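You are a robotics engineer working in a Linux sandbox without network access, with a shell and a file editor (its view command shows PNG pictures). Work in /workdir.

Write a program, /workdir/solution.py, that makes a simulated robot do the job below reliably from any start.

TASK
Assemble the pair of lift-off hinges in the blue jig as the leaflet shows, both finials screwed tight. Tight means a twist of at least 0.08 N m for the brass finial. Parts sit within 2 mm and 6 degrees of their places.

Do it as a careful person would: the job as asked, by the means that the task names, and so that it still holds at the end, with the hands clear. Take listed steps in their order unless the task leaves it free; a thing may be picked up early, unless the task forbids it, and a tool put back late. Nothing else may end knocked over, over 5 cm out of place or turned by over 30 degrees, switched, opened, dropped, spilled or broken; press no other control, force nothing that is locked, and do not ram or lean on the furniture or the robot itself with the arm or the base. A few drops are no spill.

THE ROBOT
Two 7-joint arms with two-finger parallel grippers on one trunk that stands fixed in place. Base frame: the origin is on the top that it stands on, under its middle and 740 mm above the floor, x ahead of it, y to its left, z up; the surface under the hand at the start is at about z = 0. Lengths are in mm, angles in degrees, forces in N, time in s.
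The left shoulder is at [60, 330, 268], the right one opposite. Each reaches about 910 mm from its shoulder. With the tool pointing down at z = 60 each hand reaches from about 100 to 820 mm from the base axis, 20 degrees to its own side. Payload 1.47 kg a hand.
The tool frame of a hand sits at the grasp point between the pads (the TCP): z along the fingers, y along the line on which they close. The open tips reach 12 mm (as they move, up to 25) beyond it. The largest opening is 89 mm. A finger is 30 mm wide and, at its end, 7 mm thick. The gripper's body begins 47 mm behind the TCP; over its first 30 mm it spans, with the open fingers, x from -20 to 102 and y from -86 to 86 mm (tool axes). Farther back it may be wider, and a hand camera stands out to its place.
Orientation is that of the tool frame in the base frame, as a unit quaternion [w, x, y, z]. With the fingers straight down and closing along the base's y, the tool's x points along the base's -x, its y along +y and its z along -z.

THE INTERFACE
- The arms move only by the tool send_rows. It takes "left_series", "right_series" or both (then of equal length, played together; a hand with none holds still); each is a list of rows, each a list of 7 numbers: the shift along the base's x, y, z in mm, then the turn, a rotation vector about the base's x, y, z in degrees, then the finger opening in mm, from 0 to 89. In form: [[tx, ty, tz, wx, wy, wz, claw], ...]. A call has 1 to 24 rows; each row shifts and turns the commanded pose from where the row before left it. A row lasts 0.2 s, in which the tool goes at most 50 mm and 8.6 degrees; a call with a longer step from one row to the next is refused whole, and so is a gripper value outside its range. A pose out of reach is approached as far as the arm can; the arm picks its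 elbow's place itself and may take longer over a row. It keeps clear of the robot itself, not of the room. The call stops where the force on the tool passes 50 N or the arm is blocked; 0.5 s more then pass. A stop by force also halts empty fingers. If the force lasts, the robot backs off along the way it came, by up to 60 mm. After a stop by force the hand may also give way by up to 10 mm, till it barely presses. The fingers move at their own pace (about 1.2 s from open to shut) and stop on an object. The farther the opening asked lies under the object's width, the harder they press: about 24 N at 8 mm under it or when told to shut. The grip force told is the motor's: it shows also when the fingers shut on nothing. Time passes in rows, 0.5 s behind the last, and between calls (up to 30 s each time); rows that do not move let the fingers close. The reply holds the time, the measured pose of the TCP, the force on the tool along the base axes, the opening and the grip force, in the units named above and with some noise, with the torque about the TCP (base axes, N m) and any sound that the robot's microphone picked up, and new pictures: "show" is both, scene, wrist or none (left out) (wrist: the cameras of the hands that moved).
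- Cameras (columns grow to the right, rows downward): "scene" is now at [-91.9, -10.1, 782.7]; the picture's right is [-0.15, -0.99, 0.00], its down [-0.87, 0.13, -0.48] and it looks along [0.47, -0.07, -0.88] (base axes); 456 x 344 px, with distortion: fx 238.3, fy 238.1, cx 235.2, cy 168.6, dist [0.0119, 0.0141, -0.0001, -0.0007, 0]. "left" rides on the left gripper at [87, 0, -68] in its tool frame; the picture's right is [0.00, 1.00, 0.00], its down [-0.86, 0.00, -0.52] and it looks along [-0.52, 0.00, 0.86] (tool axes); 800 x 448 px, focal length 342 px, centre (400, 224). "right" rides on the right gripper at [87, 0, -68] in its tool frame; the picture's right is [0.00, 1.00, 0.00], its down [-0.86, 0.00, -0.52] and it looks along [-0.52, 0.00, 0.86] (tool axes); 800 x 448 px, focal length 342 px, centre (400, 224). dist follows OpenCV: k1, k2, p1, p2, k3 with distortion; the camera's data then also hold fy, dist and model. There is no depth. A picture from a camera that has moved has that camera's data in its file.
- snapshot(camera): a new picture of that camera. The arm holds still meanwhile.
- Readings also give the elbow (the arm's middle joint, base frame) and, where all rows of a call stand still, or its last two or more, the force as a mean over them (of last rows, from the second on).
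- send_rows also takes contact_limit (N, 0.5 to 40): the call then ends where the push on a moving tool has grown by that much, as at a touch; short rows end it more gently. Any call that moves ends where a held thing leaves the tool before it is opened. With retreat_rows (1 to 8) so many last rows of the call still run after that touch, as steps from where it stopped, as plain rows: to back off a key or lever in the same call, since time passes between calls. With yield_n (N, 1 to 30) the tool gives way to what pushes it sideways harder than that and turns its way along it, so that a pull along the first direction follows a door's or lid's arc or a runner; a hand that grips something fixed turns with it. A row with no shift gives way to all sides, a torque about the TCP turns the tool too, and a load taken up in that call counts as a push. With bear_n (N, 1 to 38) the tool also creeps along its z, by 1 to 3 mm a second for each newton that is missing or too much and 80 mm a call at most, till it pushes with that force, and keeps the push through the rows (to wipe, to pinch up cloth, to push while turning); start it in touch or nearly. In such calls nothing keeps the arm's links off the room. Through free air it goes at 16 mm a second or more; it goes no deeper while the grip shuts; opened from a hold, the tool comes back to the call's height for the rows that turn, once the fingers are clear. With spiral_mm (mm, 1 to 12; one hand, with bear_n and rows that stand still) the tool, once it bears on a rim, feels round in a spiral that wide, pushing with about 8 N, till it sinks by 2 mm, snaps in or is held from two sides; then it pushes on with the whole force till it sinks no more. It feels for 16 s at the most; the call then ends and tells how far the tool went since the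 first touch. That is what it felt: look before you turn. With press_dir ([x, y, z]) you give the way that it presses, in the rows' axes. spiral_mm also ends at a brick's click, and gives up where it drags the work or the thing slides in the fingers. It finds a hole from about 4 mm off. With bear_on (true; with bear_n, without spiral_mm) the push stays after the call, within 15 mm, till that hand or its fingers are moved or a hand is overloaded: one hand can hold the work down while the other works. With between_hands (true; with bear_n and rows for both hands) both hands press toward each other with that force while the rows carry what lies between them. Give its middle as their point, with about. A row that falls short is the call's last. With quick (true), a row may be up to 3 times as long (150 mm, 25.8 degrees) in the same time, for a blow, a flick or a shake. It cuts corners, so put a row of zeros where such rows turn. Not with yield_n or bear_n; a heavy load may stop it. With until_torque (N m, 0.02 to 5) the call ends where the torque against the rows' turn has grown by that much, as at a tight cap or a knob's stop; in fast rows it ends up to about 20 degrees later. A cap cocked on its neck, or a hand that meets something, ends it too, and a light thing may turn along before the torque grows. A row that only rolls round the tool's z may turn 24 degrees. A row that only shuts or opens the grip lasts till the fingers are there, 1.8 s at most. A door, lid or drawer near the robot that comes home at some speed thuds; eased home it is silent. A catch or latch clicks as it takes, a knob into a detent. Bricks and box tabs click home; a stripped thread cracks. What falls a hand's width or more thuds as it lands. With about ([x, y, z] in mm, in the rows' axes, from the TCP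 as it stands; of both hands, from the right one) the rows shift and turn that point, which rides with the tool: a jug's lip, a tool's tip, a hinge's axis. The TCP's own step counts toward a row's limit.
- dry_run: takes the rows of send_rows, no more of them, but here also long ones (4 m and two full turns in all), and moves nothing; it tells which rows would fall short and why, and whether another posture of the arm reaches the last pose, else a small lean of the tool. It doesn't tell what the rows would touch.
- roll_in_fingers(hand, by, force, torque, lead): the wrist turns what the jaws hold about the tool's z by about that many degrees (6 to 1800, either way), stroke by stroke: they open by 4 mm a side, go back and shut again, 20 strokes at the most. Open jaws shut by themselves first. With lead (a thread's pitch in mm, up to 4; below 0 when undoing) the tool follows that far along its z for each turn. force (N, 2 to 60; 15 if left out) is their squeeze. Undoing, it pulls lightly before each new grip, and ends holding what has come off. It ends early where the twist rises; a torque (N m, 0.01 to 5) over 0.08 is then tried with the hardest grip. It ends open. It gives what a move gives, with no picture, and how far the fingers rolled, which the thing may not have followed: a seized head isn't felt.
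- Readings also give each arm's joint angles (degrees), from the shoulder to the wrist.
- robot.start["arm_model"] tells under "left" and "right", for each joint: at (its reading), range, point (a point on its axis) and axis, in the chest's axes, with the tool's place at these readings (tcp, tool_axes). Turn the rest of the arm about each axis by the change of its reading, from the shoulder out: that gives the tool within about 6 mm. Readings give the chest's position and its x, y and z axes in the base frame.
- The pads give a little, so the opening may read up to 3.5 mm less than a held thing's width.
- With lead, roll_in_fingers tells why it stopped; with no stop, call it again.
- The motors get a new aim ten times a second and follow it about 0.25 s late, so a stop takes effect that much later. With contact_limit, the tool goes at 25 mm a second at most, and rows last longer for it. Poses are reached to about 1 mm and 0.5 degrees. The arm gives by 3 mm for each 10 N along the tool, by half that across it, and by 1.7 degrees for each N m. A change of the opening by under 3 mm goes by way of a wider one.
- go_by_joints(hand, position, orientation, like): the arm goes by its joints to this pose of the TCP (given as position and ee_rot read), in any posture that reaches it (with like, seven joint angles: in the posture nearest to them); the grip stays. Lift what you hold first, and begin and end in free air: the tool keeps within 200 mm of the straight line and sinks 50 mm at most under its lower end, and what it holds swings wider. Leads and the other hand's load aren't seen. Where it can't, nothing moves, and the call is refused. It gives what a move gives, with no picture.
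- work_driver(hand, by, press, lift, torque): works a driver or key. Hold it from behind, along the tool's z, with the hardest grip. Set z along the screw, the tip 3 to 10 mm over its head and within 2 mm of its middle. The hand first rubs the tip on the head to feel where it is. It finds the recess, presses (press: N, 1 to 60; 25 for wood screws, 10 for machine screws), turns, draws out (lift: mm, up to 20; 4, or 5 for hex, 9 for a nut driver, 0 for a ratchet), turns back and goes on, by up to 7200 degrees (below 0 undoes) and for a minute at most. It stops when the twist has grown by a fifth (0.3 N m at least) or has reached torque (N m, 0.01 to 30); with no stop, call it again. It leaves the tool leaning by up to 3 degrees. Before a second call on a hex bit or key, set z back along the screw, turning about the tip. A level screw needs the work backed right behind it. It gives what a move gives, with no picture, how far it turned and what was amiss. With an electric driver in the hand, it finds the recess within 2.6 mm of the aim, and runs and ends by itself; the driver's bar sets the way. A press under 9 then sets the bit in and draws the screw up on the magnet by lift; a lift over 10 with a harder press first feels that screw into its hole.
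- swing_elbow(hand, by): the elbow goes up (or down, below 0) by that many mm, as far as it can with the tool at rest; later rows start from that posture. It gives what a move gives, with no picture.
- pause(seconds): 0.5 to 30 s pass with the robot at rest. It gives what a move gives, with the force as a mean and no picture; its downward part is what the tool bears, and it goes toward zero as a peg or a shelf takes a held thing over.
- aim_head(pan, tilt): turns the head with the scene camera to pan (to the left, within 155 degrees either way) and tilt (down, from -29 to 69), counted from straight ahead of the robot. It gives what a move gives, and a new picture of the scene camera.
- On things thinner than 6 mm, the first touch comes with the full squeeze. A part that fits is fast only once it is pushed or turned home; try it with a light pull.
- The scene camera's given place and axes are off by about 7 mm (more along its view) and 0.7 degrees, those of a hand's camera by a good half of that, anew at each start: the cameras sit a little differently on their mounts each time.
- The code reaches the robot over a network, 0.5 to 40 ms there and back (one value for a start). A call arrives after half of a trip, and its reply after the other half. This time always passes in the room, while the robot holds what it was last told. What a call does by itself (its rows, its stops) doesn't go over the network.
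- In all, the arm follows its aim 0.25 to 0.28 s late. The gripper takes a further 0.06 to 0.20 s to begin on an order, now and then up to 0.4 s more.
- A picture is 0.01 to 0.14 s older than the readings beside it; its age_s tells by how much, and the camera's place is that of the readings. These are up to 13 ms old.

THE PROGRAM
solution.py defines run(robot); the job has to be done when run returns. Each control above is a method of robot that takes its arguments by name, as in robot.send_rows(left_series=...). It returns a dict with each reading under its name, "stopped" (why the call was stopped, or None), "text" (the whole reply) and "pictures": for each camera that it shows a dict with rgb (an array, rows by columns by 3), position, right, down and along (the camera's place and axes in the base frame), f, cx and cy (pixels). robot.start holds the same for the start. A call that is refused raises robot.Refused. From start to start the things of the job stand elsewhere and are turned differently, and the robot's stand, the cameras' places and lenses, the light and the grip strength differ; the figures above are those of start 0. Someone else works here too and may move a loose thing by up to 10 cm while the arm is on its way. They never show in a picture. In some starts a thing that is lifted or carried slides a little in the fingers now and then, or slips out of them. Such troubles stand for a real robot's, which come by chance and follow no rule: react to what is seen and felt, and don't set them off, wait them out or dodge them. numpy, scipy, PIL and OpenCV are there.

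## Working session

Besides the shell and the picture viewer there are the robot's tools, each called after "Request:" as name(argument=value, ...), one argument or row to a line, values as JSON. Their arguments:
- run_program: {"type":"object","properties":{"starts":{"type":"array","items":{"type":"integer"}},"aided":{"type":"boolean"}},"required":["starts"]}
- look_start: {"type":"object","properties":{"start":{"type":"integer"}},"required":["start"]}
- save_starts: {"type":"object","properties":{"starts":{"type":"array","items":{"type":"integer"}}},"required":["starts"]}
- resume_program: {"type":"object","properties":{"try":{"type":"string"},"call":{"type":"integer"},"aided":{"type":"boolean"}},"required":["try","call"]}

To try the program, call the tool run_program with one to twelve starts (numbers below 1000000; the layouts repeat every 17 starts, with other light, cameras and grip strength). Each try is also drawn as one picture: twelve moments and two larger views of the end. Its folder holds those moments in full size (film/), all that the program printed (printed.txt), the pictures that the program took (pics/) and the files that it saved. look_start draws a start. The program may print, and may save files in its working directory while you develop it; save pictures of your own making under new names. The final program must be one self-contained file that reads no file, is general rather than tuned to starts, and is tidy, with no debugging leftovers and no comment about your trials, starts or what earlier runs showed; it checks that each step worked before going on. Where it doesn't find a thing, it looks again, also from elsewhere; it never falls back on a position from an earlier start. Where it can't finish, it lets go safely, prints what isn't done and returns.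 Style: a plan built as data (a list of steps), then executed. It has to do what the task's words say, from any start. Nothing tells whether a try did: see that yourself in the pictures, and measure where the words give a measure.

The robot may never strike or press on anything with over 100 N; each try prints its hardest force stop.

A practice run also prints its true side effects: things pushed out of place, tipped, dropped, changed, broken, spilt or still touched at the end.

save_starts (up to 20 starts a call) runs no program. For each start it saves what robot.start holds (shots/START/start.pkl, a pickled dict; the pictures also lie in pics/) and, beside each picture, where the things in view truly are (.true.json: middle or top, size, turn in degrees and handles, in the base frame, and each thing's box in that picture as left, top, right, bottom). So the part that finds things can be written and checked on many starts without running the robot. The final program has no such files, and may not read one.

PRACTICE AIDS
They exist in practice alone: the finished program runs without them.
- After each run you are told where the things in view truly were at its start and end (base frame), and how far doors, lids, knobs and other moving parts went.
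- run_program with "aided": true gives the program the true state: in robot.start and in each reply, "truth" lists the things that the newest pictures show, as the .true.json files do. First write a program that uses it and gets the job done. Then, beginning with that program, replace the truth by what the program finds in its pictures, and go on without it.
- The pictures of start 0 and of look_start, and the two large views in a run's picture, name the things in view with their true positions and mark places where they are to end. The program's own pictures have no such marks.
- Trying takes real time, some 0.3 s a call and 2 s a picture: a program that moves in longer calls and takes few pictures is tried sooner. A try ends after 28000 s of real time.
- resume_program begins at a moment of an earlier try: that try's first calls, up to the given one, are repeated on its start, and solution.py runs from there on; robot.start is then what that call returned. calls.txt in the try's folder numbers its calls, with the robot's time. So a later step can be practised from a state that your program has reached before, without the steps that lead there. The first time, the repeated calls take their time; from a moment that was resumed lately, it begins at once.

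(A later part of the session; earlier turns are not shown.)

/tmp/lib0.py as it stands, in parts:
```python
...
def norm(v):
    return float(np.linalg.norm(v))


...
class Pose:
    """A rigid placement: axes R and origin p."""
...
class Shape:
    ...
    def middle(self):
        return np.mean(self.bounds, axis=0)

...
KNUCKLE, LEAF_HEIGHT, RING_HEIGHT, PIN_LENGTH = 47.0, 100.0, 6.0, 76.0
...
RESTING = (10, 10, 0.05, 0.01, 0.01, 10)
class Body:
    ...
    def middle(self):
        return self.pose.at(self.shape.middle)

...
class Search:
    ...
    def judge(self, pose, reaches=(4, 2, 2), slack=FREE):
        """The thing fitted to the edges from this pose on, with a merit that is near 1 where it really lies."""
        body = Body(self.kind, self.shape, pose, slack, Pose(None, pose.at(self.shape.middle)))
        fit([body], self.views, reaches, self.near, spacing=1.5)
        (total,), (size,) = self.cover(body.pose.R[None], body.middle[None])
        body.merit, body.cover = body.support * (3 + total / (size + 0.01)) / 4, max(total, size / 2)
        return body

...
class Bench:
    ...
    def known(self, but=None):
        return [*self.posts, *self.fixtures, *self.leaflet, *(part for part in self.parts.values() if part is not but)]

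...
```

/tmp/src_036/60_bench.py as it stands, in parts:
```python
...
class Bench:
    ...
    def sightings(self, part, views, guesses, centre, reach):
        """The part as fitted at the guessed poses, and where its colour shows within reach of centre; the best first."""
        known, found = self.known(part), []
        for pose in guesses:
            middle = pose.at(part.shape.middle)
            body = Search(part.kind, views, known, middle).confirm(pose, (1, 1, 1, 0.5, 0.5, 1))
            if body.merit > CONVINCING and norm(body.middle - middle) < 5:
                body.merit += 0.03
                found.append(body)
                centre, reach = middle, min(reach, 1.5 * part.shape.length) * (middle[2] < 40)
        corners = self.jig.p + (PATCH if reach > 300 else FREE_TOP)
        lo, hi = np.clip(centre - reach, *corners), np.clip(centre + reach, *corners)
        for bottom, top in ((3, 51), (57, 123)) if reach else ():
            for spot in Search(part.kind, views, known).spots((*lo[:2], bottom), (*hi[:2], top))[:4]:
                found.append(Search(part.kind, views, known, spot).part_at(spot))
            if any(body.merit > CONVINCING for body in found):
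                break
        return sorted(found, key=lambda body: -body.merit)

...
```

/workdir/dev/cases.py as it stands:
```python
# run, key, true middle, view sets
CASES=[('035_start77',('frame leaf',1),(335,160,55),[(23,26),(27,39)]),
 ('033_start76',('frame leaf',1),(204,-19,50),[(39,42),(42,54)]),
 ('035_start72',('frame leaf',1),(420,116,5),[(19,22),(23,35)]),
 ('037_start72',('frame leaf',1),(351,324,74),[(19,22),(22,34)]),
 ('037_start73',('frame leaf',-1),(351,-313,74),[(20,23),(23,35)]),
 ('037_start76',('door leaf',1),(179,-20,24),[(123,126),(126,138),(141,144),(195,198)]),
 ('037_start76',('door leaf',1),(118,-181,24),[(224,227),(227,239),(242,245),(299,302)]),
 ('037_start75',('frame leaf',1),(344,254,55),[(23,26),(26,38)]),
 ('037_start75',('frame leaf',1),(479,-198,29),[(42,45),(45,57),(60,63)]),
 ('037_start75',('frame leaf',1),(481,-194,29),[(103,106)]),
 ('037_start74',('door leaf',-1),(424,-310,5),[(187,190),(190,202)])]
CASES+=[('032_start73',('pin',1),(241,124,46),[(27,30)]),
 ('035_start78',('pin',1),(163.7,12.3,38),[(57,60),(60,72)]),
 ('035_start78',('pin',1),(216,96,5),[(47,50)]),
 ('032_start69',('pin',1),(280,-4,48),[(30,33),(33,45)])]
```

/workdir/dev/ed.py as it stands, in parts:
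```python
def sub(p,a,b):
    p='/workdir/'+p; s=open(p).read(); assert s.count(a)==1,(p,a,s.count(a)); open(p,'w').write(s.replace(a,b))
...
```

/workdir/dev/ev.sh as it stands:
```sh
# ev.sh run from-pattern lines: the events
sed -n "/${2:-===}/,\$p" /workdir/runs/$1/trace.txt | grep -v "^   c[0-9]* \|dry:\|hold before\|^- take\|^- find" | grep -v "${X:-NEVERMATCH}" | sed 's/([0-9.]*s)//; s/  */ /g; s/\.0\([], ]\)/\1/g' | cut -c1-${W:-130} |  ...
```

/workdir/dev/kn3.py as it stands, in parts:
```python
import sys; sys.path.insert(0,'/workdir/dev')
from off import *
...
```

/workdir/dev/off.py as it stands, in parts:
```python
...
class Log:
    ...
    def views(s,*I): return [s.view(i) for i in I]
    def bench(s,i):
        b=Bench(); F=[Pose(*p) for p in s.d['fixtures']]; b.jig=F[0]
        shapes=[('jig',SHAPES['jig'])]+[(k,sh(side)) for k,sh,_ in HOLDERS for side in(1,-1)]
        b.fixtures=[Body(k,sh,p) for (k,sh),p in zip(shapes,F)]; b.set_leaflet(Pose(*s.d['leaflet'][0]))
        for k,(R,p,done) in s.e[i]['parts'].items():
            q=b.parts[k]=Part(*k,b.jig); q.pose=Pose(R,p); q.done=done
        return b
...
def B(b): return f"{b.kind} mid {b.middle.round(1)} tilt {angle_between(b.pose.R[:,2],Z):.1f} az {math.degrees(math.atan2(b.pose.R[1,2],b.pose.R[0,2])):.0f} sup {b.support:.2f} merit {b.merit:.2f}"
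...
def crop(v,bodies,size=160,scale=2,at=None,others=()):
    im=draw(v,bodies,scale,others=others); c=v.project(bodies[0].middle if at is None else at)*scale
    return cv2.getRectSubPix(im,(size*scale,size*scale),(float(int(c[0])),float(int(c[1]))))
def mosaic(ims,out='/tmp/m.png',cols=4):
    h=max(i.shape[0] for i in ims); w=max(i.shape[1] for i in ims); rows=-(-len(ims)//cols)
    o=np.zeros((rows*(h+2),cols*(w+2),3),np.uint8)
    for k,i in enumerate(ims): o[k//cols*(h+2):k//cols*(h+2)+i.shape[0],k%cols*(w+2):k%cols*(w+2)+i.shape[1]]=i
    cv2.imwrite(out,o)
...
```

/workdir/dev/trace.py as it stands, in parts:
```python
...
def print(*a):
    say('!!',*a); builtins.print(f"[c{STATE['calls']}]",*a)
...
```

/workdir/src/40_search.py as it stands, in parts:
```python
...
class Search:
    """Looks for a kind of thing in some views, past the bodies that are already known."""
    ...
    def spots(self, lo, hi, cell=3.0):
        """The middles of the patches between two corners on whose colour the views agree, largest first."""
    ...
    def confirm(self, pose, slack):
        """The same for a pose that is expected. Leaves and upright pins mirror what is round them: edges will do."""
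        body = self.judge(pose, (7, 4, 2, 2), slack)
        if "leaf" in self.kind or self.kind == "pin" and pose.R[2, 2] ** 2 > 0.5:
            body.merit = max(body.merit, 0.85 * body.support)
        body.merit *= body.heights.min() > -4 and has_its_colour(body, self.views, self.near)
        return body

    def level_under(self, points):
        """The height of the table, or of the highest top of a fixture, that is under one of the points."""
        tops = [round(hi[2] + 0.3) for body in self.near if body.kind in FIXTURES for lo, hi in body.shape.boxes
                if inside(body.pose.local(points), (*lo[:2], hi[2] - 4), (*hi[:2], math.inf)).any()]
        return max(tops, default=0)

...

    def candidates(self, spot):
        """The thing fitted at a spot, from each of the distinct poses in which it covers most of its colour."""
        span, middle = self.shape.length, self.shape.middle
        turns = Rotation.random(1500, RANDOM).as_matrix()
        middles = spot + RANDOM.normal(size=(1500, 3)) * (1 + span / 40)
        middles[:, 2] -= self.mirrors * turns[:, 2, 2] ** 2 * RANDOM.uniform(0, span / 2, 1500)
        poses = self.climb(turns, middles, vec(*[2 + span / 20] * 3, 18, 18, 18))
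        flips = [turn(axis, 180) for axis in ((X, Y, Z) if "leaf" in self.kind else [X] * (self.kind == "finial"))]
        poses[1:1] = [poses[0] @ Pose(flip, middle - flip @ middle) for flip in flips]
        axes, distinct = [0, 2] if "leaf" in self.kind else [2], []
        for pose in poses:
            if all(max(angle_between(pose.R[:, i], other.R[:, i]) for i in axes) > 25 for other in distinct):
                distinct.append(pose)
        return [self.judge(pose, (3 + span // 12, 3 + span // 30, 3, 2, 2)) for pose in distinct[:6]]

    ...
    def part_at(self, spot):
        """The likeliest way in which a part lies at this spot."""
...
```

```bash
cd /workdir && export OMP_NUM_THREADS=1 OPENBLAS_NUM_THREADS=1 && python3 - <<'E'
import sys; sys.path.insert(0,'/workdir/dev')
from ed import *
sub('src/60_bench.py','''            for spot in Search(part.kind, views, known).spots((*lo[:2], bottom), (*hi[:2], top))[:4]:
                found.append(Search(part.kind, views, known, spot).part_at(spot))
''','''            spots = Search(part.kind, views, known).spots((*lo[:2], bottom), (*hi[:2], top))
            found += [Search(part.kind, views, known, spot).part_at(spot) for spot in spots[:4]]
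            if part.kind == "pin" and top > PIN_LENGTH:
                found += [Search(part.kind, views, known, spot).upright_under(spot) for spot in spots[:25]]
''')
sub('src/40_search.py','''    def candidates(self, spot):''','''    def upright_under(self, spot):
        """A pin fitted as standing under a spot, which may be all that shows its colour. That takes two views."""
        body = self.confirm(Pose(None, (*spot[:2], self.level_under(spot[None]))), RESTING)
        body.merit *= len(self.views) > 1
        return body

    def candidates(self, spot):''')
E
sed -i "s/(163.7,12.3,38)/(160,5,38)/; /032_start69/s/.*/ ]/; s/\[(103,106)\]/[(103,106)]/" dev/cases.py; tail -4 dev/cases.py
cat > /tmp/t3.py <<'E'
import sys; sys.path.insert(0,'/workdir/dev')
from off import *
from cases import CASES
for run,key,mid,sets in CASES:
    if key[0]!='pin': continue
    L=Log(run)
    for i,j in sets:
        V=L.views(*range(i,j)); b=L.bench(j-1); p=b.parts[key]; t=time.time()
        R=b.sightings(p,V,[],p.middle,130 if j-i<4 else 1000)
        print(run[:3],run[-2:],key[0][:4],(i,j),' | '.join(f"{r.merit:.2f} "+('OK' if norm(r.middle-mid)<4 else f"{r.middle.round()}") for r in R[:3]),'%.1fs'%(time.time()-t))
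E
python3 /tmp/t3.py; python3 dev/lint.py; cat dev/trace.py | head -80
```

```text
CASES+=[('032_start73',('pin',1),(241,124,46),[(27,30)]),
 ('035_start78',('pin',1),(160,5,38),[(57,60),(60,72)]),
 ('035_start78',('pin',1),(216,96,5),[(47,50)]),
 ]
032 73 pin (27, 30) 0.45 [167.  27.  38.] | 0.15 [298. 229. 102.] | 0.13 [238. 122.  62.] 7.1s
035 78 pin (57, 60) 0.60 OK | 0.16 [40. 81. 72.] | 0.16 [283.  36.  38.] 5.0s
035 78 pin (60, 72) 0.65 OK | 0.36 [ 10. 293.  38.] | 0.32 [  16. -293.   38.] 9.2s
035 78 pin (47, 50) 0.72 OK | 0.34 [308.  70.  17.] | 0.10 [312. 156.   4.] 2.2s
unused ['run']
undefined set()


# ---- development tracing (not part of the final program)
import pickle, time, builtins, traceback
np.set_printoptions(suppress=True, precision=2, linewidth=200)
LOG=[]; EVENTS=[]; _T=open('trace.txt','w'); _t0=time.time(); STATE=dict(calls=0,truth=[],job=None)
def say(*a):
    builtins.print(*a,file=_T,flush=True)
def print(*a):
    say('!!',*a); builtins.print(f"[c{STATE['calls']}]",*a)
def P(p): return f"{np.round(p.p,1)} r{np.round(to_rotvec(p.R),1)}"
class Spy:
    def __init__(s,robot): s._r=robot
    def __getattr__(s,n):
        v=getattr(s._r,n)
        if n in('start','Refused'): return v
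        def call(**k):
            STATE['calls']+=1
            r=v(**k)
            if n=='dry_run' and 'every row is in reach' not in r['text']: say('      dry:',r['text'].replace(' hand would fall short','').replace(' (1 is at the shoulder)','').split('(',1)[-1][:110].replace('\n',' '))
            if n=='roll_in_fingers': say('   roll',STATE['calls'],{a:b for a,b in r.items() if not a.startswith(('left_','right_','chest','head','text','pictures','truth'))},r[k['hand']+'_position'])
            if r.get('truth'): STATE['truth']=r['truth']
            return r
        return call
_follow=Arm.follow
def follow(s,poses,**k):
    try: return _follow(s,poses,**k)
    finally:
        r=s.last; e=s.pose.p-poses[-1].p; sw,tw=swing_and_twist(s.pose.R)
        say(f"   c{STATE['calls']} {s.name[0]} t{r['time']} n{len(poses)} p{np.round(s.pose.p,1)} y{tw*s.side%360:.0f} l{norm(sw):.0f} e{np.round(e,1)} F{r[s.name+'_wrist_force']} w{s.opening} j{[round(j) for j in s.joints]}",*k.values(),'TOUCH' if 'changed by as much' in (s.stopped or '') else (s.stopped or '')[:190],{a:b for a,b in r.items() if not a.startswith(('left','right','chest','head','time','text','pictures','truth','stop'))} or '')
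Arm.follow=follow
_watch=Arm.watch_load
def watch(s,*a,**k):
    w,st,hw=s.opening,s.stopped,s.hold_width
    try: _watch(s,*a,**k)
    except Trouble: say(f'   lost: opening {w} of {hw} {(st or "")[:90]}'); raise
Arm.watch_load=watch
_read=Arm.read
def read(s,r): s.last=r; _read(s,r)
Arm.read=read
_View=View.__init__
def vinit(s,picture,calibration,opening=None):
    _View(s,picture,calibration,opening); s.index=len(LOG); job=STATE['job']
    LOG.append(dict(pic={k:v for k,v in picture.items() if k!='rgb'},png=cv2.imencode('.png',np.asarray(picture['rgb']))[1],cal=calibration,opening=opening,call=STATE['calls'],truth=STATE['truth'],
        parts={k:(p.pose.R,p.pose.p,p.done) for k,p in job.bench.parts.items()},
        arms=[(a.pose.R,a.pose.p,a.opening,a.load and (a.load.kind,a.load.side,a.hold.R,a.hold.p,a.use)) for a in job.crew.arms]))
    say(f'   c{STATE["calls"]} view {s.index}')
View.__init__=vinit
def true_of(b):
    T=[t for t in STATE['truth'] if b.kind in t['name']]
    if not T: return ''
    t=min(T,key=lambda t:norm(b.middle-t['centre'])); return f"| true {t['centre']} yaw {t['yaw']} tilt {t['tilt']}"
def B(b): return f"{b.kind} mid {b.middle.round(1)} tilt {angle_between(b.pose.R[:,2],Z):.1f} az {math.degrees(math.atan2(b.pose.R[1,2],b.pose.R[0,2])):.0f} sup {b.support:.2f} merit {b.merit:.2f}"
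def wrap(cls,name,before=None,after=None):
    f=getattr(cls,name)
    def g(s,*a,**k):
        t=time.process_time()
        if before: say(before(s,*a))
        r=f(s,*a,**k)
        if after: say(after(s,r,*a),f'({time.process_time()-t:.1f}s)')
        return r
    setattr(cls,name,g)
_depth=[0]
_judge,_part_at=Search.judge,Search.part_at
def judge(s,pose,*a,**k):
    b=_judge(s,pose,*a,**k)
    if not _depth[0] and s.views: say('      judge',[v.index for v in s.views],B(b),'moved',(b.middle-pose.at(b.shape.middle)).round(1))
    return b
def part_at(s,spot):
    _depth[0]+=1
    try: b=_part_at(s,spot)
    finally: _depth[0]-=1
    say('      spot',spot.round(0),[v.index for v in s.views],B(b)); return b
Search.judge,Search.part_at=judge,part_at
wrap(Job,'attempt',lambda s,n,step,*p:f"=== {step} {[name_of(*x) for x in p]} #{n} c{STATE['calls']} real {time.time()-_t0:.0f}")
wrap(Bench,'recognise',None,lambda s,r,p,*a:f"  recognise {r} {B(p)[:-20]} {true_of(p)}")
wrap(Bench,'measure_fixtures',None,lambda s,r,v:f"  jig {P(s.jig)} {[round(float(b.support),2) for b in s.fixtures]} {v[0].calibration.mount} {v[-1].calibration.mount}")
wrap(Bench,'measure_leaflet',None,lambda s,r,*a:f"  leaflet {P(s.leaflet[0].pose)}")
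def hold_text(s,r,arm,V):
    return f"  hold after  {P(arm.hold)} {[v.index for v in V]} sup {STATE.pop('sup',0):.2f} mid {arm.load.middle.round(1)} tilt {angle_between(arm.load.pose.R[:,2],Z):.1f} {true_of(arm.load)}"
```

```bash
cd /workdir && export OMP_NUM_THREADS=1 OPENBLAS_NUM_THREADS=1 && cat > /tmp/t2.py <<'E'
import sys; sys.path.insert(0,'/workdir/dev')
from off import *
L=Log('032_start73'); V=L.views(27,28,29); b=L.bench(29); p=b.parts['pin',1]
R=b.sightings(p,V,[],p.middle,130); print(B(R[0]), {k:q.middle.round() for k,q in b.parts.items() if k[0]=='pin'})
mosaic([crop(v,[R[0]],200,2) for v in V],cols=3)
E
python3 /tmp/t2.py
```

```text
pin mid [166.9  27.4  38. ] tilt 0.0 az 124 sup 0.46 merit 0.45 {('pin', 1): array([244., 127.,  10.]), ('pin', -1): array([ 245., -265.,   46.])}
```

View /tmp/m.png

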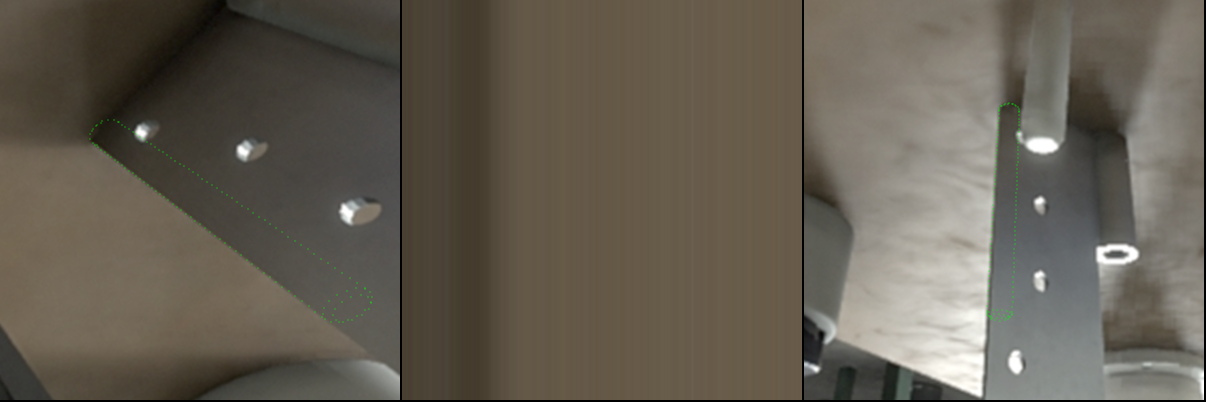

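```bash
cd /workdir && sed -i 's/body.merit \*= len(self.views) > 1/body.merit *= 0.85 * (len(self.views) > 1)/' src/40_search.py && python3 dev/lint.py && cp -r src /tmp/src_038 && sh dev/mk.sh x4
```

```text
unused ['run']
undefined set()
```

Request:
run_program(
  starts=[70,72,73,75,76,78],
)

```text
start 70: the program ran to its end; ended at 692 s after 424 calls; force stops 0; side effects: lift pin is still touched; picture: runs/038_start70/film.png
truly, at the start (base frame, mm): frame leaf middle [350.0, 169.0, 58.0], turned 90.0 degrees; door leaf middle [118.0, 60.0, 5.0], turned -179.0 degrees; frame leaf middle [350.0, -309.0, 58.0], turned -90.0 degrees; door leaf middle [224.0, -432.0, 5.0], turned -68.0 degrees; brass finial middle [350.0, 316.0, 8.0], turned 179.0 degrees; brass finial middle [322.0, -76.0, 21.0], turned 141.0 degrees; leaflet middle [580.0, -103.0, 133.0], turned -97.0 degrees; grooved roller middle [310.0, 460.0, 9.0], turned -90.0 degrees
truly, at the end (base frame, mm): frame leaf middle [330.0, 16.0, 60.0], turned 90.0 degrees; steel pivot pin middle [330.0, -5.0, 60.0], turned -135.0 degrees; door leaf middle [180.0, -146.0, 5.0], turned -119.0 degrees; frame leaf middle [330.0, -157.0, 60.0], turned -90.0 degrees; steel pivot pin middle [480.0, -445.0, 4.0], turned 49.0 degrees; brass finial middle [179.0, -21.0, 8.0], turned -159.0 degrees; grooved roller middle [310.0, 460.0, 9.0], turned -90.0 degrees; grooved roller middle [242.0, 495.0, 9.0], turned -90.0 degrees; grooved roller middle [310.0, 530.0, 9.0], turned -90.0 degrees; black bridge plate middle [400.0, 520.0, 21.0], turned -90.0 degrees; grooved roller middle [242.0, 565.0, 9.0], turned -90.0 degrees; leaflet middle [580.0, -103.0, 133.0], turned -97.0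 degrees; grooved roller middle [310.0, 600.0, 9.0], turned -90.0 degrees; guide pillar middle [185.0, -770.0, 54.0], turned -90.0 degrees
[c283] seat: the right frame leaf has slipped out of the right hand
[c381] seat: the right pin has slipped out of the right hand
[c408] seat: 90.1 is not a number from 0 to 89
[c409] seat: 90.1 is not a number from 0 to 89
[c410] seat: 90.1 is not a number from 0 to 89
[c411] seat: 90.1 is not a number from 0 to 89
[c412] seat: 90.1 is not a number from 0 to 89
[c413] seat: 90.1 is not a number from 0 to 89
[c414] seat: 90.1 is not a number from 0 to 89
[c415] seat: 90.1 is not a number from 0 to 89
[c416] leave: 90.1 is not a number from 0 to 89
[c417] leave: 90.1 is not a number from 0 to 89
[c418] leave: 90.1 is not a number from 0 to 89
[c419] leave: 90.1 is not a number from 0 to 89
[c420] leave: 90.1 is not a number from 0 to 89
[c421] leave: 90.1 is not a number from 0 to 89
[c422] leave: 90.1 is not a number from 0 to 89
[c423] leave: 90.1 is not a number from 0 to 89
[c424] leave: 90.1 is not a number from 0 to 89
[c424] Not done: seat right pin, seat left ring, seat right ring, seat left door leaf, seat right door leaf, screw left finial, screw right finial, check left finial, check right finial, leave
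calls 424 pictures 78 real 774 cpu 215

start 72: the program ran to its end; ended at 1361 s after 869 calls; force stops 0; side effects: none; picture: runs/038_start72/film.png
truly, at the start (base frame, mm): frame leaf middle [350.0, 319.0, 58.0], turned 90.0 degrees; door leaf middle [186.0, 260.0, 5.0], turned 30.0 degrees; frame leaf middle [350.0, -159.0, 58.0], turned -90.0 degrees; door leaf middle [425.0, 4.0, 5.0], turned 168.0 degrees; brass finial middle [439.0, -239.0, 13.0], turned 81.0 degrees; leaflet middle [579.0, 33.0, 133.0], turned -91.0 degrees
truly, at the end (base frame, mm): frame leaf middle [330.0, 167.0, 60.0], turned 90.0 degrees; brass bearing ring middle [330.0, 146.0, 60.0], turned 125.0 degrees; door leaf middle [330.0, 130.0, 60.0], turned -89.0 degrees; frame leaf middle [330.0, -7.0, 60.0], turned -90.0 degrees; brass bearing ring middle [330.0, 13.0, 60.0], turned -43.0 degrees; door leaf middle [330.0, 29.0, 60.0], turned 90.0 degrees; brass finial middle [330.0, 146.0, 118.0], turned 117.0 degrees; brass finial middle [330.0, 13.0, 118.0], turned -104.0 degrees; grooved roller middle [310.0, 610.0, 9.0], turned -90.0 degrees; grooved roller middle [242.0, 645.0, 9.0], turned -90.0 degrees; grooved roller middle [310.0, 680.0, 9.0], turned -90.0 degrees; black bridge plate middle [400.0, 670.0, 21.0], turned -90.0 degrees; guide pillar middle [185.0, -620.0, 54.0], turned -90.0 degrees; grooved roller middle [242.0, 715.0, 9.0], turned -90.0 degrees; grooved roller middle [310.0, 750.0, 9.0], turned -90.0 degrees; hole punch middle [135.0, -620.0, 29.0], turned -90.0 degrees
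[c91] seat: the left frame leaf has slipped out of the left hand
[c296] seat: the right pin has slipped out of the right hand
[c423] seat: the right ring has slipped out of the right hand
[c577] seat: no arm finds a way there
[c610] seat: the right door leaf has slipped out of the right hand
[c779] screw: the right finial has slipped out of the right hand
calls 869 pictures 168 real 1381 cpu 310

start 73: the program ran to its end; ended at 1667 s after 956 calls; force stops 0; side effects: none; picture: runs/038_start73/film.png
truly, at the start (base frame, mm): frame leaf middle [350.0, 169.0, 58.0], turned 90.0 degrees; steel pivot pin middle [245.0, 125.0, 46.0], turned -90.0 degrees; door leaf middle [215.0, 285.0, 5.0], turned -58.0 degrees; frame leaf middle [350.0, -309.0, 58.0], turned -90.0 degrees; steel pivot pin middle [245.0, -265.0, 46.0], turned -90.0 degrees; brass bearing ring middle [252.0, -345.0, 27.0], turned -107.0 degrees; door leaf middle [177.0, -425.0, 5.0], turned 137.0 degrees; brass finial middle [270.0, -65.0, 13.0], turned 163.0 degrees; brass finial middle [401.0, -329.0, 13.0], turned 118.0 degrees; leaflet middle [527.0, -65.0, 133.0], turned -99.0 degrees; guide pillar middle [185.0, -770.0, 54.0], turned -90.0 degrees; guide pillar middle [185.0, -830.0, 54.0], turned -90.0 degrees; hole punch middle [135.0, -770.0, 29.0], turned -90.0 degrees; hole punch middle [135.0, -820.0, 29.0], turned -90.0 degrees; black thumb screw middle [83.0, -785.0, 28.0], turned -90.0 degrees; hole punch middle [135.0, -870.0, 29.0], turned -90.0 degrees
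truly, at the end (base frame, mm): frame leaf middle [330.0, 17.0, 60.0], turned 90.0 degrees; brass bearing ring middle [330.0, -4.0, 60.0], turned -73.0 degrees; door leaf middle [330.0, -19.0, 60.0], turned -90.0 degrees; frame leaf middle [330.0, -157.0, 60.0], turned -90.0 degrees; brass bearing ring middle [329.0, -137.0, 60.0], turned -61.0 degrees; door leaf middle [330.0, -121.0, 60.0], turned 91.0 degrees; brass finial middle [330.0, -3.0, 118.0], turned -105.0 degrees; brass finial middle [330.0, -137.0, 118.0], turned 10.0 degrees; grooved roller middle [310.0, 460.0, 9.0], turned -90.0 degrees; grooved roller middle [242.0, 495.0, 9.0], turned -90.0 degrees; grooved roller middle [310.0, 530.0, 9.0], turned -90.0 degrees; black bridge plate middle [400.0, 520.0, 21.0], turned -90.0 degrees; grooved roller middle [242.0, 565.0, 9.0], turned -90.0 degrees; grooved roller middle [310.0, 600.0, 9.0], turned -90.0 degrees; guide pillar middle [185.0, -770.0, 54.0], turned -90.0 degrees; hole punch middle [135.0, -770.0, 29.0], turned -90.0 degrees
[c90] seat: the right frame leaf has slipped out of the right hand
[c186] seat: the right pin has slipped out of the right hand
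[c233] seat: no arm finds a way there
[c240] seat: no arm finds a way there
[c270] seat: the left ring has slipped out of the left hand
[c299] seat: the left ring has slid in the left hand
[c389] seat: the left door leaf has slipped out of the right hand
[c407] seat: the left door leaf is not where it was
[c509] seat: the left door leaf has slipped out of the left hand
[c632] seat: no arm finds a way there
[c766] screw: the right finial has slipped out of the right hand
calls 956 pictures 190 real 1704 cpu 482

start 75: the program ran to its end; ended at 1603 s after 3389 calls; force stops 0; side effects: none; picture: runs/038_start75/film.png
truly, at the start (base frame, mm): frame leaf middle [350.0, 319.0, 58.0], turned 90.0 degrees; steel pivot pin middle [245.0, 275.0, 46.0], turned -90.0 degrees; door leaf middle [397.0, 212.0, 9.0], turned -154.0 degrees; frame leaf middle [350.0, -159.0, 58.0], turned -90.0 degrees; steel pivot pin middle [245.0, -115.0, 46.0], turned -90.0 degrees; door leaf middle [234.0, -273.0, 5.0], turned 83.0 degrees; brass finial middle [382.0, 471.0, 13.0], turned -127.0 degrees; brass finial middle [208.0, -203.0, 13.0], turned 46.0 degrees; leaflet middle [531.0, 178.0, 133.0], turned -81.0 degrees; black bridge plate middle [400.0, 670.0, 21.0], turned -90.0 degrees; grooved roller middle [310.0, 610.0, 9.0], turned -90.0 degrees; grooved roller middle [310.0, 680.0, 9.0], turned -90.0 degrees
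truly, at the end (base frame, mm): frame leaf middle [330.0, 166.0, 60.0], turned 89.0 degrees; steel pivot pin middle [330.0, 146.0, 60.0], turned -73.0 degrees; brass bearing ring middle [237.0, 328.0, 27.0], turned 11.0 degrees; door leaf middle [187.0, 75.0, 5.0], turned -102.0 degrees; frame leaf middle [330.0, -7.0, 60.0], turned -90.0 degrees; steel pivot pin middle [480.0, -171.0, 4.0], turned 138.0 degrees; door leaf middle [234.0, -273.0, 5.0], turned 83.0 degrees; brass finial middle [382.0, 471.0, 13.0], turned -127.0 degrees; brass finial middle [179.0, -18.0, 13.0], turned 106.0 degrees; grooved roller middle [310.0, 610.0, 9.0], turned -90.0 degrees; grooved roller middle [242.0, 645.0, 9.0], turned -90.0 degrees; grooved roller middle [310.0, 680.0, 9.0], turned -90.0 degrees; black bridge plate middle [400.0, 670.0, 21.0], turned -90.0 degrees; guide pillar middle [185.0, -620.0, 54.0], turned -90.0 degrees; grooved roller middle [242.0, 715.0, 9.0], turned -90.0 degrees; grooved roller middle [310.0, 750.0, 9.0], turned -90.0 degrees
[c89] make_room: the left door leaf has turned in the left hand
[c92] make_room: the left door leaf has slipped out of the left hand
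[c152] seat: the left frame leaf has slipped out of the left hand
[c305] seat: the right pin has slipped out of the right hand
[c1574] seat: the right pin is nowhere to be seen
[c2818] seat: the right pin is nowhere to be seen
[c3200] seat: no arm finds a way there
[c3218] seat: no arm finds a way there
[c3283] seat: no arm finds a way there
[c3301] seat: no arm finds a way there
[c3319] seat: no arm finds a way there
[c3385] seat: no arm finds a way there
[c3389] Not done: seat right pin, seat left ring, seat right ring, seat left door leaf, seat right door leaf, screw left finial, screw right finial, check left finial, check right finial
calls 3389 pictures 206 real 2456 cpu 754

start 76: the program ran to its end; ended at 2395 s after 1380 calls; force stops 0; side effects: none; picture: runs/038_start76/film.png
truly, at the start (base frame, mm): frame leaf middle [350.0, 169.0, 58.0], turned 90.0 degrees; door leaf middle [168.0, 94.0, 5.0], turned 142.0 degrees; frame leaf middle [350.0, -309.0, 58.0], turned -90.0 degrees; steel pivot pin middle [245.0, -265.0, 46.0], turned -90.0 degrees; door leaf middle [433.0, -415.0, 5.0], turned -25.0 degrees; brass finial middle [443.0, 287.0, 13.0], turned -77.0 degrees; brass finial middle [444.0, -338.0, 8.0], turned 113.0 degrees; leaflet middle [535.0, -105.0, 133.0], turned -95.0 degrees; grooved roller middle [310.0, 460.0, 9.0], turned -90.0 degrees; black bridge plate middle [400.0, 520.0, 21.0], turned -90.0 degrees
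truly, at the end (base frame, mm): frame leaf middle [330.0, 17.0, 60.0], turned 90.0 degrees; door leaf middle [330.0, -20.0, 60.0], turned -89.0 degrees; frame leaf middle [330.0, -157.0, 60.0], turned -90.0 degrees; door leaf middle [330.0, -120.0, 60.0], turned 90.0 degrees; brass finial middle [330.0, -4.0, 118.0], turned 29.0 degrees; brass finial middle [330.0, -136.0, 118.0], turned 52.0 degrees; grooved roller middle [310.0, 460.0, 9.0], turned -90.0 degrees; grooved roller middle [242.0, 495.0, 9.0], turned -90.0 degrees; grooved roller middle [310.0, 530.0, 9.0], turned -90.0 degrees; black bridge plate middle [400.0, 520.0, 21.0], turned -90.0 degrees; grooved roller middle [242.0, 565.0, 9.0], turned -90.0 degrees; grooved roller middle [310.0, 600.0, 9.0], turned -90.0 degrees; guide pillar middle [185.0, -770.0, 54.0], turned -90.0 degrees; hole punch middle [135.0, -770.0, 29.0], turned -90.0 degrees; guide pillar middle [185.0, -830.0, 54.0], turned -90.0 degrees; black thumb screw middle [83.0, -785.0, 28.0], turned -90.0 degrees
[c183] seat: the right frame leaf has slipped out of the right hand
[c294] seat: the left pin has slipped out of the left hand
[c359] seat: no arm finds a way there
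[c412] seat: no arm finds a way there
[c490] seat: the left pin has slipped out of the right hand
[c589] seat: the left ring has slipped out of the left hand
[c692] seat: the left door leaf has slipped out of the right hand
[c862] seat: the left door leaf is not where it was
[c1057] seat: no arm finds a way there
[c1175] screw: the right finial has slipped out of the right hand
calls 1380 pictures 285 real 2381 cpu 772

start 78: the program ran to its end; ended at 1213 s after 737 calls; force stops 0; side effects: none; picture: runs/038_start78/film.png
truly, at the start (base frame, mm): frame leaf middle [300.0, 269.0, 58.0], turned 90.0 degrees; door leaf middle [109.0, 138.0, 5.0], turned -6.0 degrees; frame leaf middle [300.0, -209.0, 58.0], turned -90.0 degrees; door leaf middle [216.0, 15.0, 5.0], turned 170.0 degrees; brass finial middle [305.0, -359.0, 8.0], turned 52.0 degrees; leaflet middle [536.0, 94.0, 133.0], turned -90.0 degrees; grooved roller middle [260.0, 560.0, 9.0], turned -90.0 degrees
truly, at the end (base frame, mm): frame leaf middle [280.0, 117.0, 60.0], turned 90.0 degrees; brass bearing ring middle [280.0, 96.0, 60.0], turned -13.0 degrees; door leaf middle [280.0, 80.0, 60.0], turned -89.0 degrees; frame leaf middle [280.0, -57.0, 60.0], turned -90.0 degrees; brass bearing ring middle [280.0, -37.0, 60.0], turned 120.0 degrees; door leaf middle [280.0, -21.0, 60.0], turned 91.0 degrees; brass finial middle [279.0, 96.0, 118.0], turned 78.0 degrees; brass finial middle [280.0, -37.0, 118.0], turned -172.0 degrees; grooved roller middle [260.0, 560.0, 9.0], turned -90.0 degrees; black bridge plate middle [350.0, 620.0, 21.0], turned -90.0 degrees; grooved roller middle [192.0, 595.0, 9.0], turned -90.0 degrees; grooved roller middle [260.0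, 630.0, 9.0], turned -90.0 degrees; grooved roller middle [192.0, 665.0, 9.0], turned -90.0 degrees; grooved roller middle [260.0, 700.0, 9.0], turned -90.0 degrees; guide pillar middle [135.0, -670.0, 54.0], turned -90.0 degrees; hole punch middle [85.0, -670.0, 29.0], turned -90.0 degrees
[c119] make_room: the fingers did not shut on the right door leaf as they should
[c203] seat: the right frame leaf has slipped out of the right hand
[c280] seat: the left pin has slipped out of the left hand
[c400] seat: the right ring has slipped out of the right hand
[c525] seat: the right door leaf has slipped out of the left hand
[c605] screw: the left finial has slipped out of the right hand
calls 737 pictures 146 real 1081 cpu 161
```

```bash
cd /workdir && grep -n "min(.*89" src/*.py; X="spot\|judge" sh dev/ev.sh 038_start75 "dropping right pin" 60
```

```text
src/20_shapes.py:98:    return math.sqrt(55 ** 2 - ((min(opening, 89) - 18) / 2) ** 2) - 30
src/50_arm.py:39:        self.aim, self.claw = self.pose, min(self.opening, 89.0)
src/50_arm.py:129:            self.grip(min(self.hold_width + 20, 89))
src/55_grasps.py:34:        self.opening = min(width + (play if play is not None else 12 if width > 25 else 17 if width > 5 else 21), 89)
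@@@ dropping right pin at row 4 of 11
@@@ dropped pin mid [257.2 -94.6 165.9] tilt 0.2 az -22 sup 0.00 merit 0.00
 lost: opening 0 of 8.1 
!! seat: the right pin has slipped out of the right hand
=== seat ['right pin'] #1 c305 real 603
 recognise True pin mid [ 304.9 -113.5 4.7] tilt 89.3 az 19 
 approach right use 3 cost 2 open 25 stroke None room 5.7 
 clasp right use 3 cost 1.99 hold [-27.8 0.1 21.6] r[-69.7 70.1 -68.9]
- set_down
 recognise False pin mid [ 480.6 -169.6 5. ] tilt 89.9 az 49 
 recognise False pin mid [ 479.4 -170.2 3.9] tilt 90 az 47 
 recognise False pin mid [ -90.8 -182.3 3.9] tilt 90 az -90 
 unwind right from [ 281. -383. 318.] [175.4, 50.8, 174.8, 141.7, -4.4, 89, -97.8]
 unwound c474 t698.6 [175.4, 50.8, 174.8, 141.7, -4.4, 89, -97.8] None 
 unwind right from [ 281. -383. 318.] [175.4, 50.8, 174.8, 141.7, -4.4, 89, -97.8]
 unwound c475 t698.6 [175.4, 50.8, 174.8, 141.7, -4.4, 89, -97.8] None 
 unwind right from [ 281. -383. 318.] [175.4, 50.8, 174.8, 141.7, -4.4, 89, -97.8]
 unwound c479 t698.6 [175.4, 50.8, 174.8, 141.7, -4.4, 89, -97.8] None 
 unwind right from [ 281. -383. 318.] [175.4, 50.8, 174.8, 141.7, -4.4, 89, -97.8]
 unwound c483 t698.6 [175.4, 50.8, 174.8, 141.7, -4.4, 89, -97.8] None 
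 unwind right from [ 281. -383. 318.] [175.4, 50.8, 174.8, 141.7, -4.4, 89, -97.8]
 unwound c488 t698.6 [175.4, 50.8, 174.8, 141.7, -4.4, 89, -97.8] None 
 unwind right from [ 281. -383. 318.] [175.4, 50.8, 174.8, 141.7, -4.4, 89, -97.8]
 unwound c489 t698.6 [175.4, 50.8, 174.8, 141.7, -4.4, 89, -97.8] None 
 unwind right from [ 281. -383. 318.] [175.4, 50.8, 174.8, 141.7, -4.4, 89, -97.8]
 unwound c493 t698.6 [175.4, 50.8, 174.8, 141.7, -4.4, 89, -97.8] None 
 unwind right from [ 281. -383. 318.] [175.4, 50.8, 174.8, 141.7, -4.4, 89, -97.8]
 unwound c497 t698.6 [175.4, 50.8, 174.8, 141.7, -4.4, 89, -97.8] None 
 recognise False pin mid [301.1 14.7 13.9] tilt 90 az -90 
 unwind right from [ 283. -386. 318.] [172.7, 50.5, 176, 141.7, -3.3, 88.5, -99.6]
 unwound c1003 t783.3 [172.7, 50.5, 176, 141.7, -3.3, 88.5, -99.6] None 
 unwind right from [ 283. -386. 318.] [172.7, 50.5, 176, 141.7, -3.3, 88.5, -99.6]
 unwound c1004 t783.3 [172.7, 50.5, 176, 141.7, -3.3, 88.5, -99.6] None 
 unwind right from [ 283. -386. 318.] [172.7, 50.5, 176, 141.7, -3.3, 88.5, -99.6]
 unwound c1008 t783.3 [172.7, 50.5, 176, 141.7, -3.3, 88.5, -99.6] None 
 unwind right from [ 283. -386. 318.] [172.7, 50.5, 176, 141.7, -3.3, 88.5, -99.6]
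 unwound c1012 t783.3 [172.7, 50.5, 176, 141.7, -3.3, 88.5, -99.6] None 
 unwind right from [ 283. -386. 318.] [172.7, 50.5, 176, 141.7, -3.3, 88.5, -99.6]
 unwound c1017 t783.3 [172.7, 50.5, 176, 141.7, -3.3, 88.5, -99.6] None 
 unwind right from [ 283. -386. 318.] [172.7, 50.5, 176, 141.7, -3.3, 88.5, -99.6]
 unwound c1018 t783.3 [172.7, 50.5, 176, 141.7, -3.3, 88.5, -99.6] None 
 unwind right from [ 283. -386. 318.] [172.7, 50.5, 176, 141.7, -3.3, 88.5, -99.6]
 unwound c1024 t783.3 [172.7, 50.5, 176, 141.7, -3.3, 88.5, -99.6] None 
 unwind right from [ 283. -386. 318.] [172.7, 50.5, 176, 141.7, -3.3, 88.5, -99.6]
 unwound c1028 t783.3 [172.7, 50.5, 176, 141.7, -3.3, 88.5, -99.6] None 
 unwind right from [ 283. -386. 318.] [172.7, 50.5, 176, 141.7, -3.3, 88.5, -99.6]
 unwound c1033 t783.3 [172.7, 50.5, 176, 141.7, -3.3, 88.5, -99.6] None 
 unwind right from [ 283. -386. 318.] [172.7, 50.5, 176, 141.7, -3.3, 88.5, -99.6]
 unwound c1034 t783.3 [172.7, 50.5, 176, 141.7, -3.3, 88.5, -99.6] None 
 unwind right from [ 283. -386. 318.] [172.7, 50.5, 176, 141.7, -3.3, 88.5, -99.6]
 unwound c1036 t783.3 [172.7, 50.5, 176, 141.7, -3.3, 88.5, -99.6] None 
 unwind right from [ 283. -386. 318.] [172.7, 50.5, 176, 141.7, -3.3, 88.5, -99.6]
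 unwound c1037 t783.3 [172.7, 50.5, 176, 141.7, -3.3, 88.5, -99.6] None 
 unwind right from [ 283. -386. 318.] [172.7, 50.5, 176, 141.7, -3.3, 88.5, -99.6]
 unwound c1041 t783.3 [172.7, 50.5, 176, 141.7, -3.3, 88.5, -99.6] None 
 unwind right from [ 283. -386. 318.] [172.7, 50.5, 176, 141.7, -3.3, 88.5, -99.6]
 unwound c1045 t783.3 [172.7, 50.5, 176, 141.7, -3.3, 88.5, -99.6] None 
 unwind right from [ 283. -386. 318.] [172.7, 50.5, 176, 141.7, -3.3, 88.5, -99.6]
 unwound c1049 t783.3 [172.7, 50.5, 176, 141.7, -3.3, 88.5, -99.6] None 
 unwind left from [276. 507. 318.] [62, -85.7, -38.8, 128.8, -48.5, 123.9, -63.8]
```

```bash
cd /workdir && sed -n '/^- set_down/,$p' runs/038_start75/trace.txt | awk '/- set_down/{n++} n>=1' > /tmp/s.txt; grep -n "set_down" runs/038_start75/trace.txt; L=$(grep -n "set_down" runs/038_start75/trace.txt | tail -1 | cut -d: -f1); sed -n "$L,\$p" runs/038_start75/trace.txt | head -48 | sed 's/  */ /g' | cut -c1-190
```

```text
74:- set_down
108:- set_down
113:- set_down
481:- set_down
- set_down
 c329 r t530.6 n10 p[ 473.7 -179.5 86.1] y132 l1 e[ 0.4 -1.7 1.1] F[0.2, -0.2, -0.3] w7.7 j[3, 8, 17, 134, -4, 39, -25] 
 c330 r t533.9 n14 p[ 474. -178. 28.6] y132 l1 e[ 0.7 -0.2 -2.4] F[0.6, 0.5, -0.1] w7.7 j[4, 16, 15, 134, -9, 30, -21] 3.5 
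 c331 r t536.0 n16 p[ 474. -177. 25.4] y132 l1 e[ 0.7 0.8 10.4] F[0.3, 0.8, 0.8] w8.3 j[4, 17, 15, 134, -10, 30, -21] 2.5 TOUCH 
 c332 r t537.1 n1 p[ 473.3 -178.5 25.5] y132 l1 e[-0.7 -1.5 0.1] F[-0.5, -0.9, 1.6] w21.5 j[4, 17, 15, 135, -10, 30, -21] 
 c333 r t539.0 n7 p[ 472.5 -179.1 59.7] y132 l1 e[-1.5 -2.1 -0.7] F[0.3, -0.8, 0.3] w21.7 j[3, 12, 17, 134, -6, 35, -23] 7 
- find right pin
 c334 r t541.1 n4 p[ 475.3 -178.6 153.9] y132 l1 e[ 1.3 -1.6 -0.2] F[-0.2, 0.3, 0.5] w21.7 j[2, 0, 18, 129, -1, 51, -28] 
 c335 r t542.8 n1 p[ 475.3 -178.5 153.9] y132 l1 e[ 1.3 -1.5 -0.2] F[0.5, 0.1, -0.8] w88.8 j[2, 0, 18, 129, -1, 51, -28] 
 c337 r t544.7 n6 p[ 463.4 -179. 98.2] y150 l0 e[-0.9 0. -1.8] F[0.6, -0.1, -0.3] w88.8 j[3, 5, 18, 135, -2, 41, -8] 
 c338 view 69
 c340 r t548.7 n17 p[ 483.3 -175.1 99.5] y240 l15 e[ 0.1 -1.1 -0.5] F[0.3, 0.9, 0.1] w88.8 j[2, 11, 13, 127, 16, 48, 63] 
 c341 view 70
 c344 r t555.8 n30 p[ 478.3 -168.3 98.1] y60 l15 e[ 0.2 -3.1 -1.9] F[0.6, 0.1, -0.6] w88.8 j[7, 8, 20, 132, -27, 43, -73] 
 c345 view 71
 judge [71, 70, 69] pin mid [ 480.7 -170.8 4.6] tilt 90.0 az 50 sup 0.37 merit 0.36 moved [ 0.1 -1.3 -0.4]
 spot [ 475. -176. 6.] [70, 71, 69] pin mid [ 480.7 -171. 3.9] tilt 90.0 az -131 sup 0.34 merit 0.32
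 spot [356. -68. 37.] [69, 70] pin mid [352.1 -65.7 44.9] tilt 163.3 az 68 sup 0.18 merit 0.14
 spot [393. -72. 48.] [69, 70] pin mid [381.6 -74.9 48.3] tilt 144.4 az 143 sup 0.24 merit 0.19
 spot [ 362. -119. 45.] [69, 70] pin mid [ 359.6 -125.6 40.9] tilt 90.0 az -3 sup 0.35 merit 0.23
 spot [ 378. -273. 98.] [71] pin mid [ 377.9 -256.9 93.6] tilt 78.6 az 143 sup 0.54 merit 0.16
 spot [ 596. -242. 93.] [71] pin mid [ 570.7 -238.4 102.8] tilt 88.8 az -150 sup 0.08 merit 0.02
 spot [ 495. -288. 97.] [69, 71] pin mid [ 489.4 -276.1 102. ] tilt 54.7 az 35 sup 0.11 merit 0.03
 spot [ 397. -192. 118.] [71] pin mid [ 424.8 -162.7 124.6] tilt 94.1 az -167 sup 0.41 merit 0.12
 judge [71] pin mid [ 376.9 -272.9 38. ] tilt 0.0 az 15 sup 0.12 merit 0.07 moved [-0.7 -0.1 0. ]
 judge [71] pin mid [ 594.9 -242.9 38. ] tilt 0.0 az -133 sup 0.00 merit 0.00 moved [-0.7 -0.8 -0. ]
 judge [69, 71] pin mid [ 498.6 -298. 38. ] tilt 0.0 az -74 sup 0.04 merit 0.02 moved [ 3.6 -9.7 0. ]
 judge [71] pin mid [ 397.1 -189.6 38. ] tilt 0.0 az -6 sup 0.12 merit 0.07 moved [ 0.4 2.8 -0. ]
 judge [69, 70] pin mid [392.6 -86.4 38. ] tilt 0.0 az 4 sup 0.18 merit 0.13 moved [ 1.5 -0.7 -0. ]
 judge [71, 69, 70] pin mid [ 454.2 -184. 38. ] tilt 0.0 az -128 sup 0.05 merit 0.03 moved [1.1 0.9 0. ]
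 judge [71] pin mid [ 587. -132.9 38. ] tilt 0.0 az 158 sup 0.00 merit 0.00 moved [-0.3 0.1 -0. ]
 judge [69, 70] pin mid [412.7 -58.9 38. ] tilt 0.0 az 35 sup 0.10 merit 0.06 moved [ 2.9 -1.9 -0. ]
 judge [70, 71] pin mid [ 479.2 -222.9 38. ] tilt 0.0 az 51 sup 0.01 merit 0.01 moved [0.2 0.2 0. ]
 judge [69, 71, 70] pin mid [ 517.4 -146.1 38. ] tilt 0.0 az -11 sup 0.04 merit 0.02 moved [ 0.1 -0.1 -0. ]
 judge [70] pin mid [450.4 -44.4 38. ] tilt 0.0 az -57 sup 0.07 merit 0.04 moved [ 0.8 -0. -0. ]
 judge [70] pin mid [ 377.8 -126.7 38. ] tilt 0.0 az 52 sup 0.23 merit 0.16 moved [ 0.1 -2.2 -0. ]
 judge [71, 69] pin mid [ 471.1 -106.9 38. ] tilt 0.0 az -175 sup 0.01 merit 0.00 moved [-1.5 0.7 -0. ]
 judge [71] pin mid [ 540.5 -118.7 38. ] tilt 0.0 az 0 sup 0.00 merit 0.00 moved [0. 0. 0.]
 judge [70] pin mid [ 501.9 -230.4 38. ] tilt 0.0 az 172 sup 0.06 merit 0.04 moved [-0.3 0.2 -0. ]
 judge [69, 70] pin mid [352.7 -50.5 48. ] tilt 0.0 az 58 sup 0.23 merit 0.16 moved [-5.1 3.6 -0. ]
 judge [70] pin mid [ 527.6 -248.6 38. ] tilt 0.0 az 0 sup 0.00 merit 0.00 moved [0. 0. 0.]
 judge [70] pin mid [ 457.7 -240.1 38. ] tilt 0.0 az 140 sup 0.09 merit 0.05 moved [ 0.9 0.5 -0. ]
 judge [70] pin mid [ 436.7 -275.4 38. ] tilt 0.0 az -75 sup 0.07 merit 0.04 moved [-0.9 0.1 -0. ]
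 recognise False pin mid [ 480.6 -169.6 5. ] tilt 89.9 az 49 (7.5s)
 c346 r t564.3 n2 p[ 478.5 -167.5 142. ] y60 l15 e[ 0.4 -2.3 -2.6] F[0.3, 0.2, -0.3] w88.8 j[6, 2, 21, 130, -21, 49, -78] 
 c348 r t567.0 n11 p[ 280.1 -379.9 317.6] y90 l0 e[ 0.1 0.1 -2.4] F[-0.2, -0.4, -0.5] w88.8 j[-5, -51, -5, 142, -3, 89, -98] 
 c350 l t568.6 n5 p[289.2 444.6 279. ] y90 l25 e[-0.6 -0.3 -1. ] F[-0.9, -0.3, -0.8] w88.8 j[-6, -37, -30, 138, 4, 88, -119] 
 c351 view 72
```

```bash
cd /workdir && export OMP_NUM_THREADS=1 OPENBLAS_NUM_THREADS=1 && cat > /tmp/t2.py <<'E'
import sys; sys.path.insert(0,'/workdir/dev')
from off import *
L=Log('038_start75'); V=L.views(69,70,71); b=L.bench(71); p=b.parts['pin',-1]
R=b.sightings(p,V,[p.pose],p.middle,130); print(B(R[0]))
for v in V:
    s=Search('pin',[v],b.known(p),p.middle); r=s.judge(R[0].pose,(2,2),RESTING); print(B(r))
mosaic([crop(v,[R[0]],220,2) for v in V]+[crop(v,[],220,2,at=R[0].middle) for v in V],cols=3)
E
python3 /tmp/t2.py
```

```text
pin mid [ 480.4 -171.1    4.2] tilt 87.6 az 47 sup 0.32 merit 0.30
pin mid [ 481.1 -171.7    4.2] tilt 87.6 az 48 sup 0.44 merit 0.39
pin mid [ 480.2 -170.8    4.2] tilt 87.6 az 48 sup 0.49 merit 0.47
pin mid [ 480.1 -170.7    4.2] tilt 87.6 az 47 sup 0.36 merit 0.33
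```

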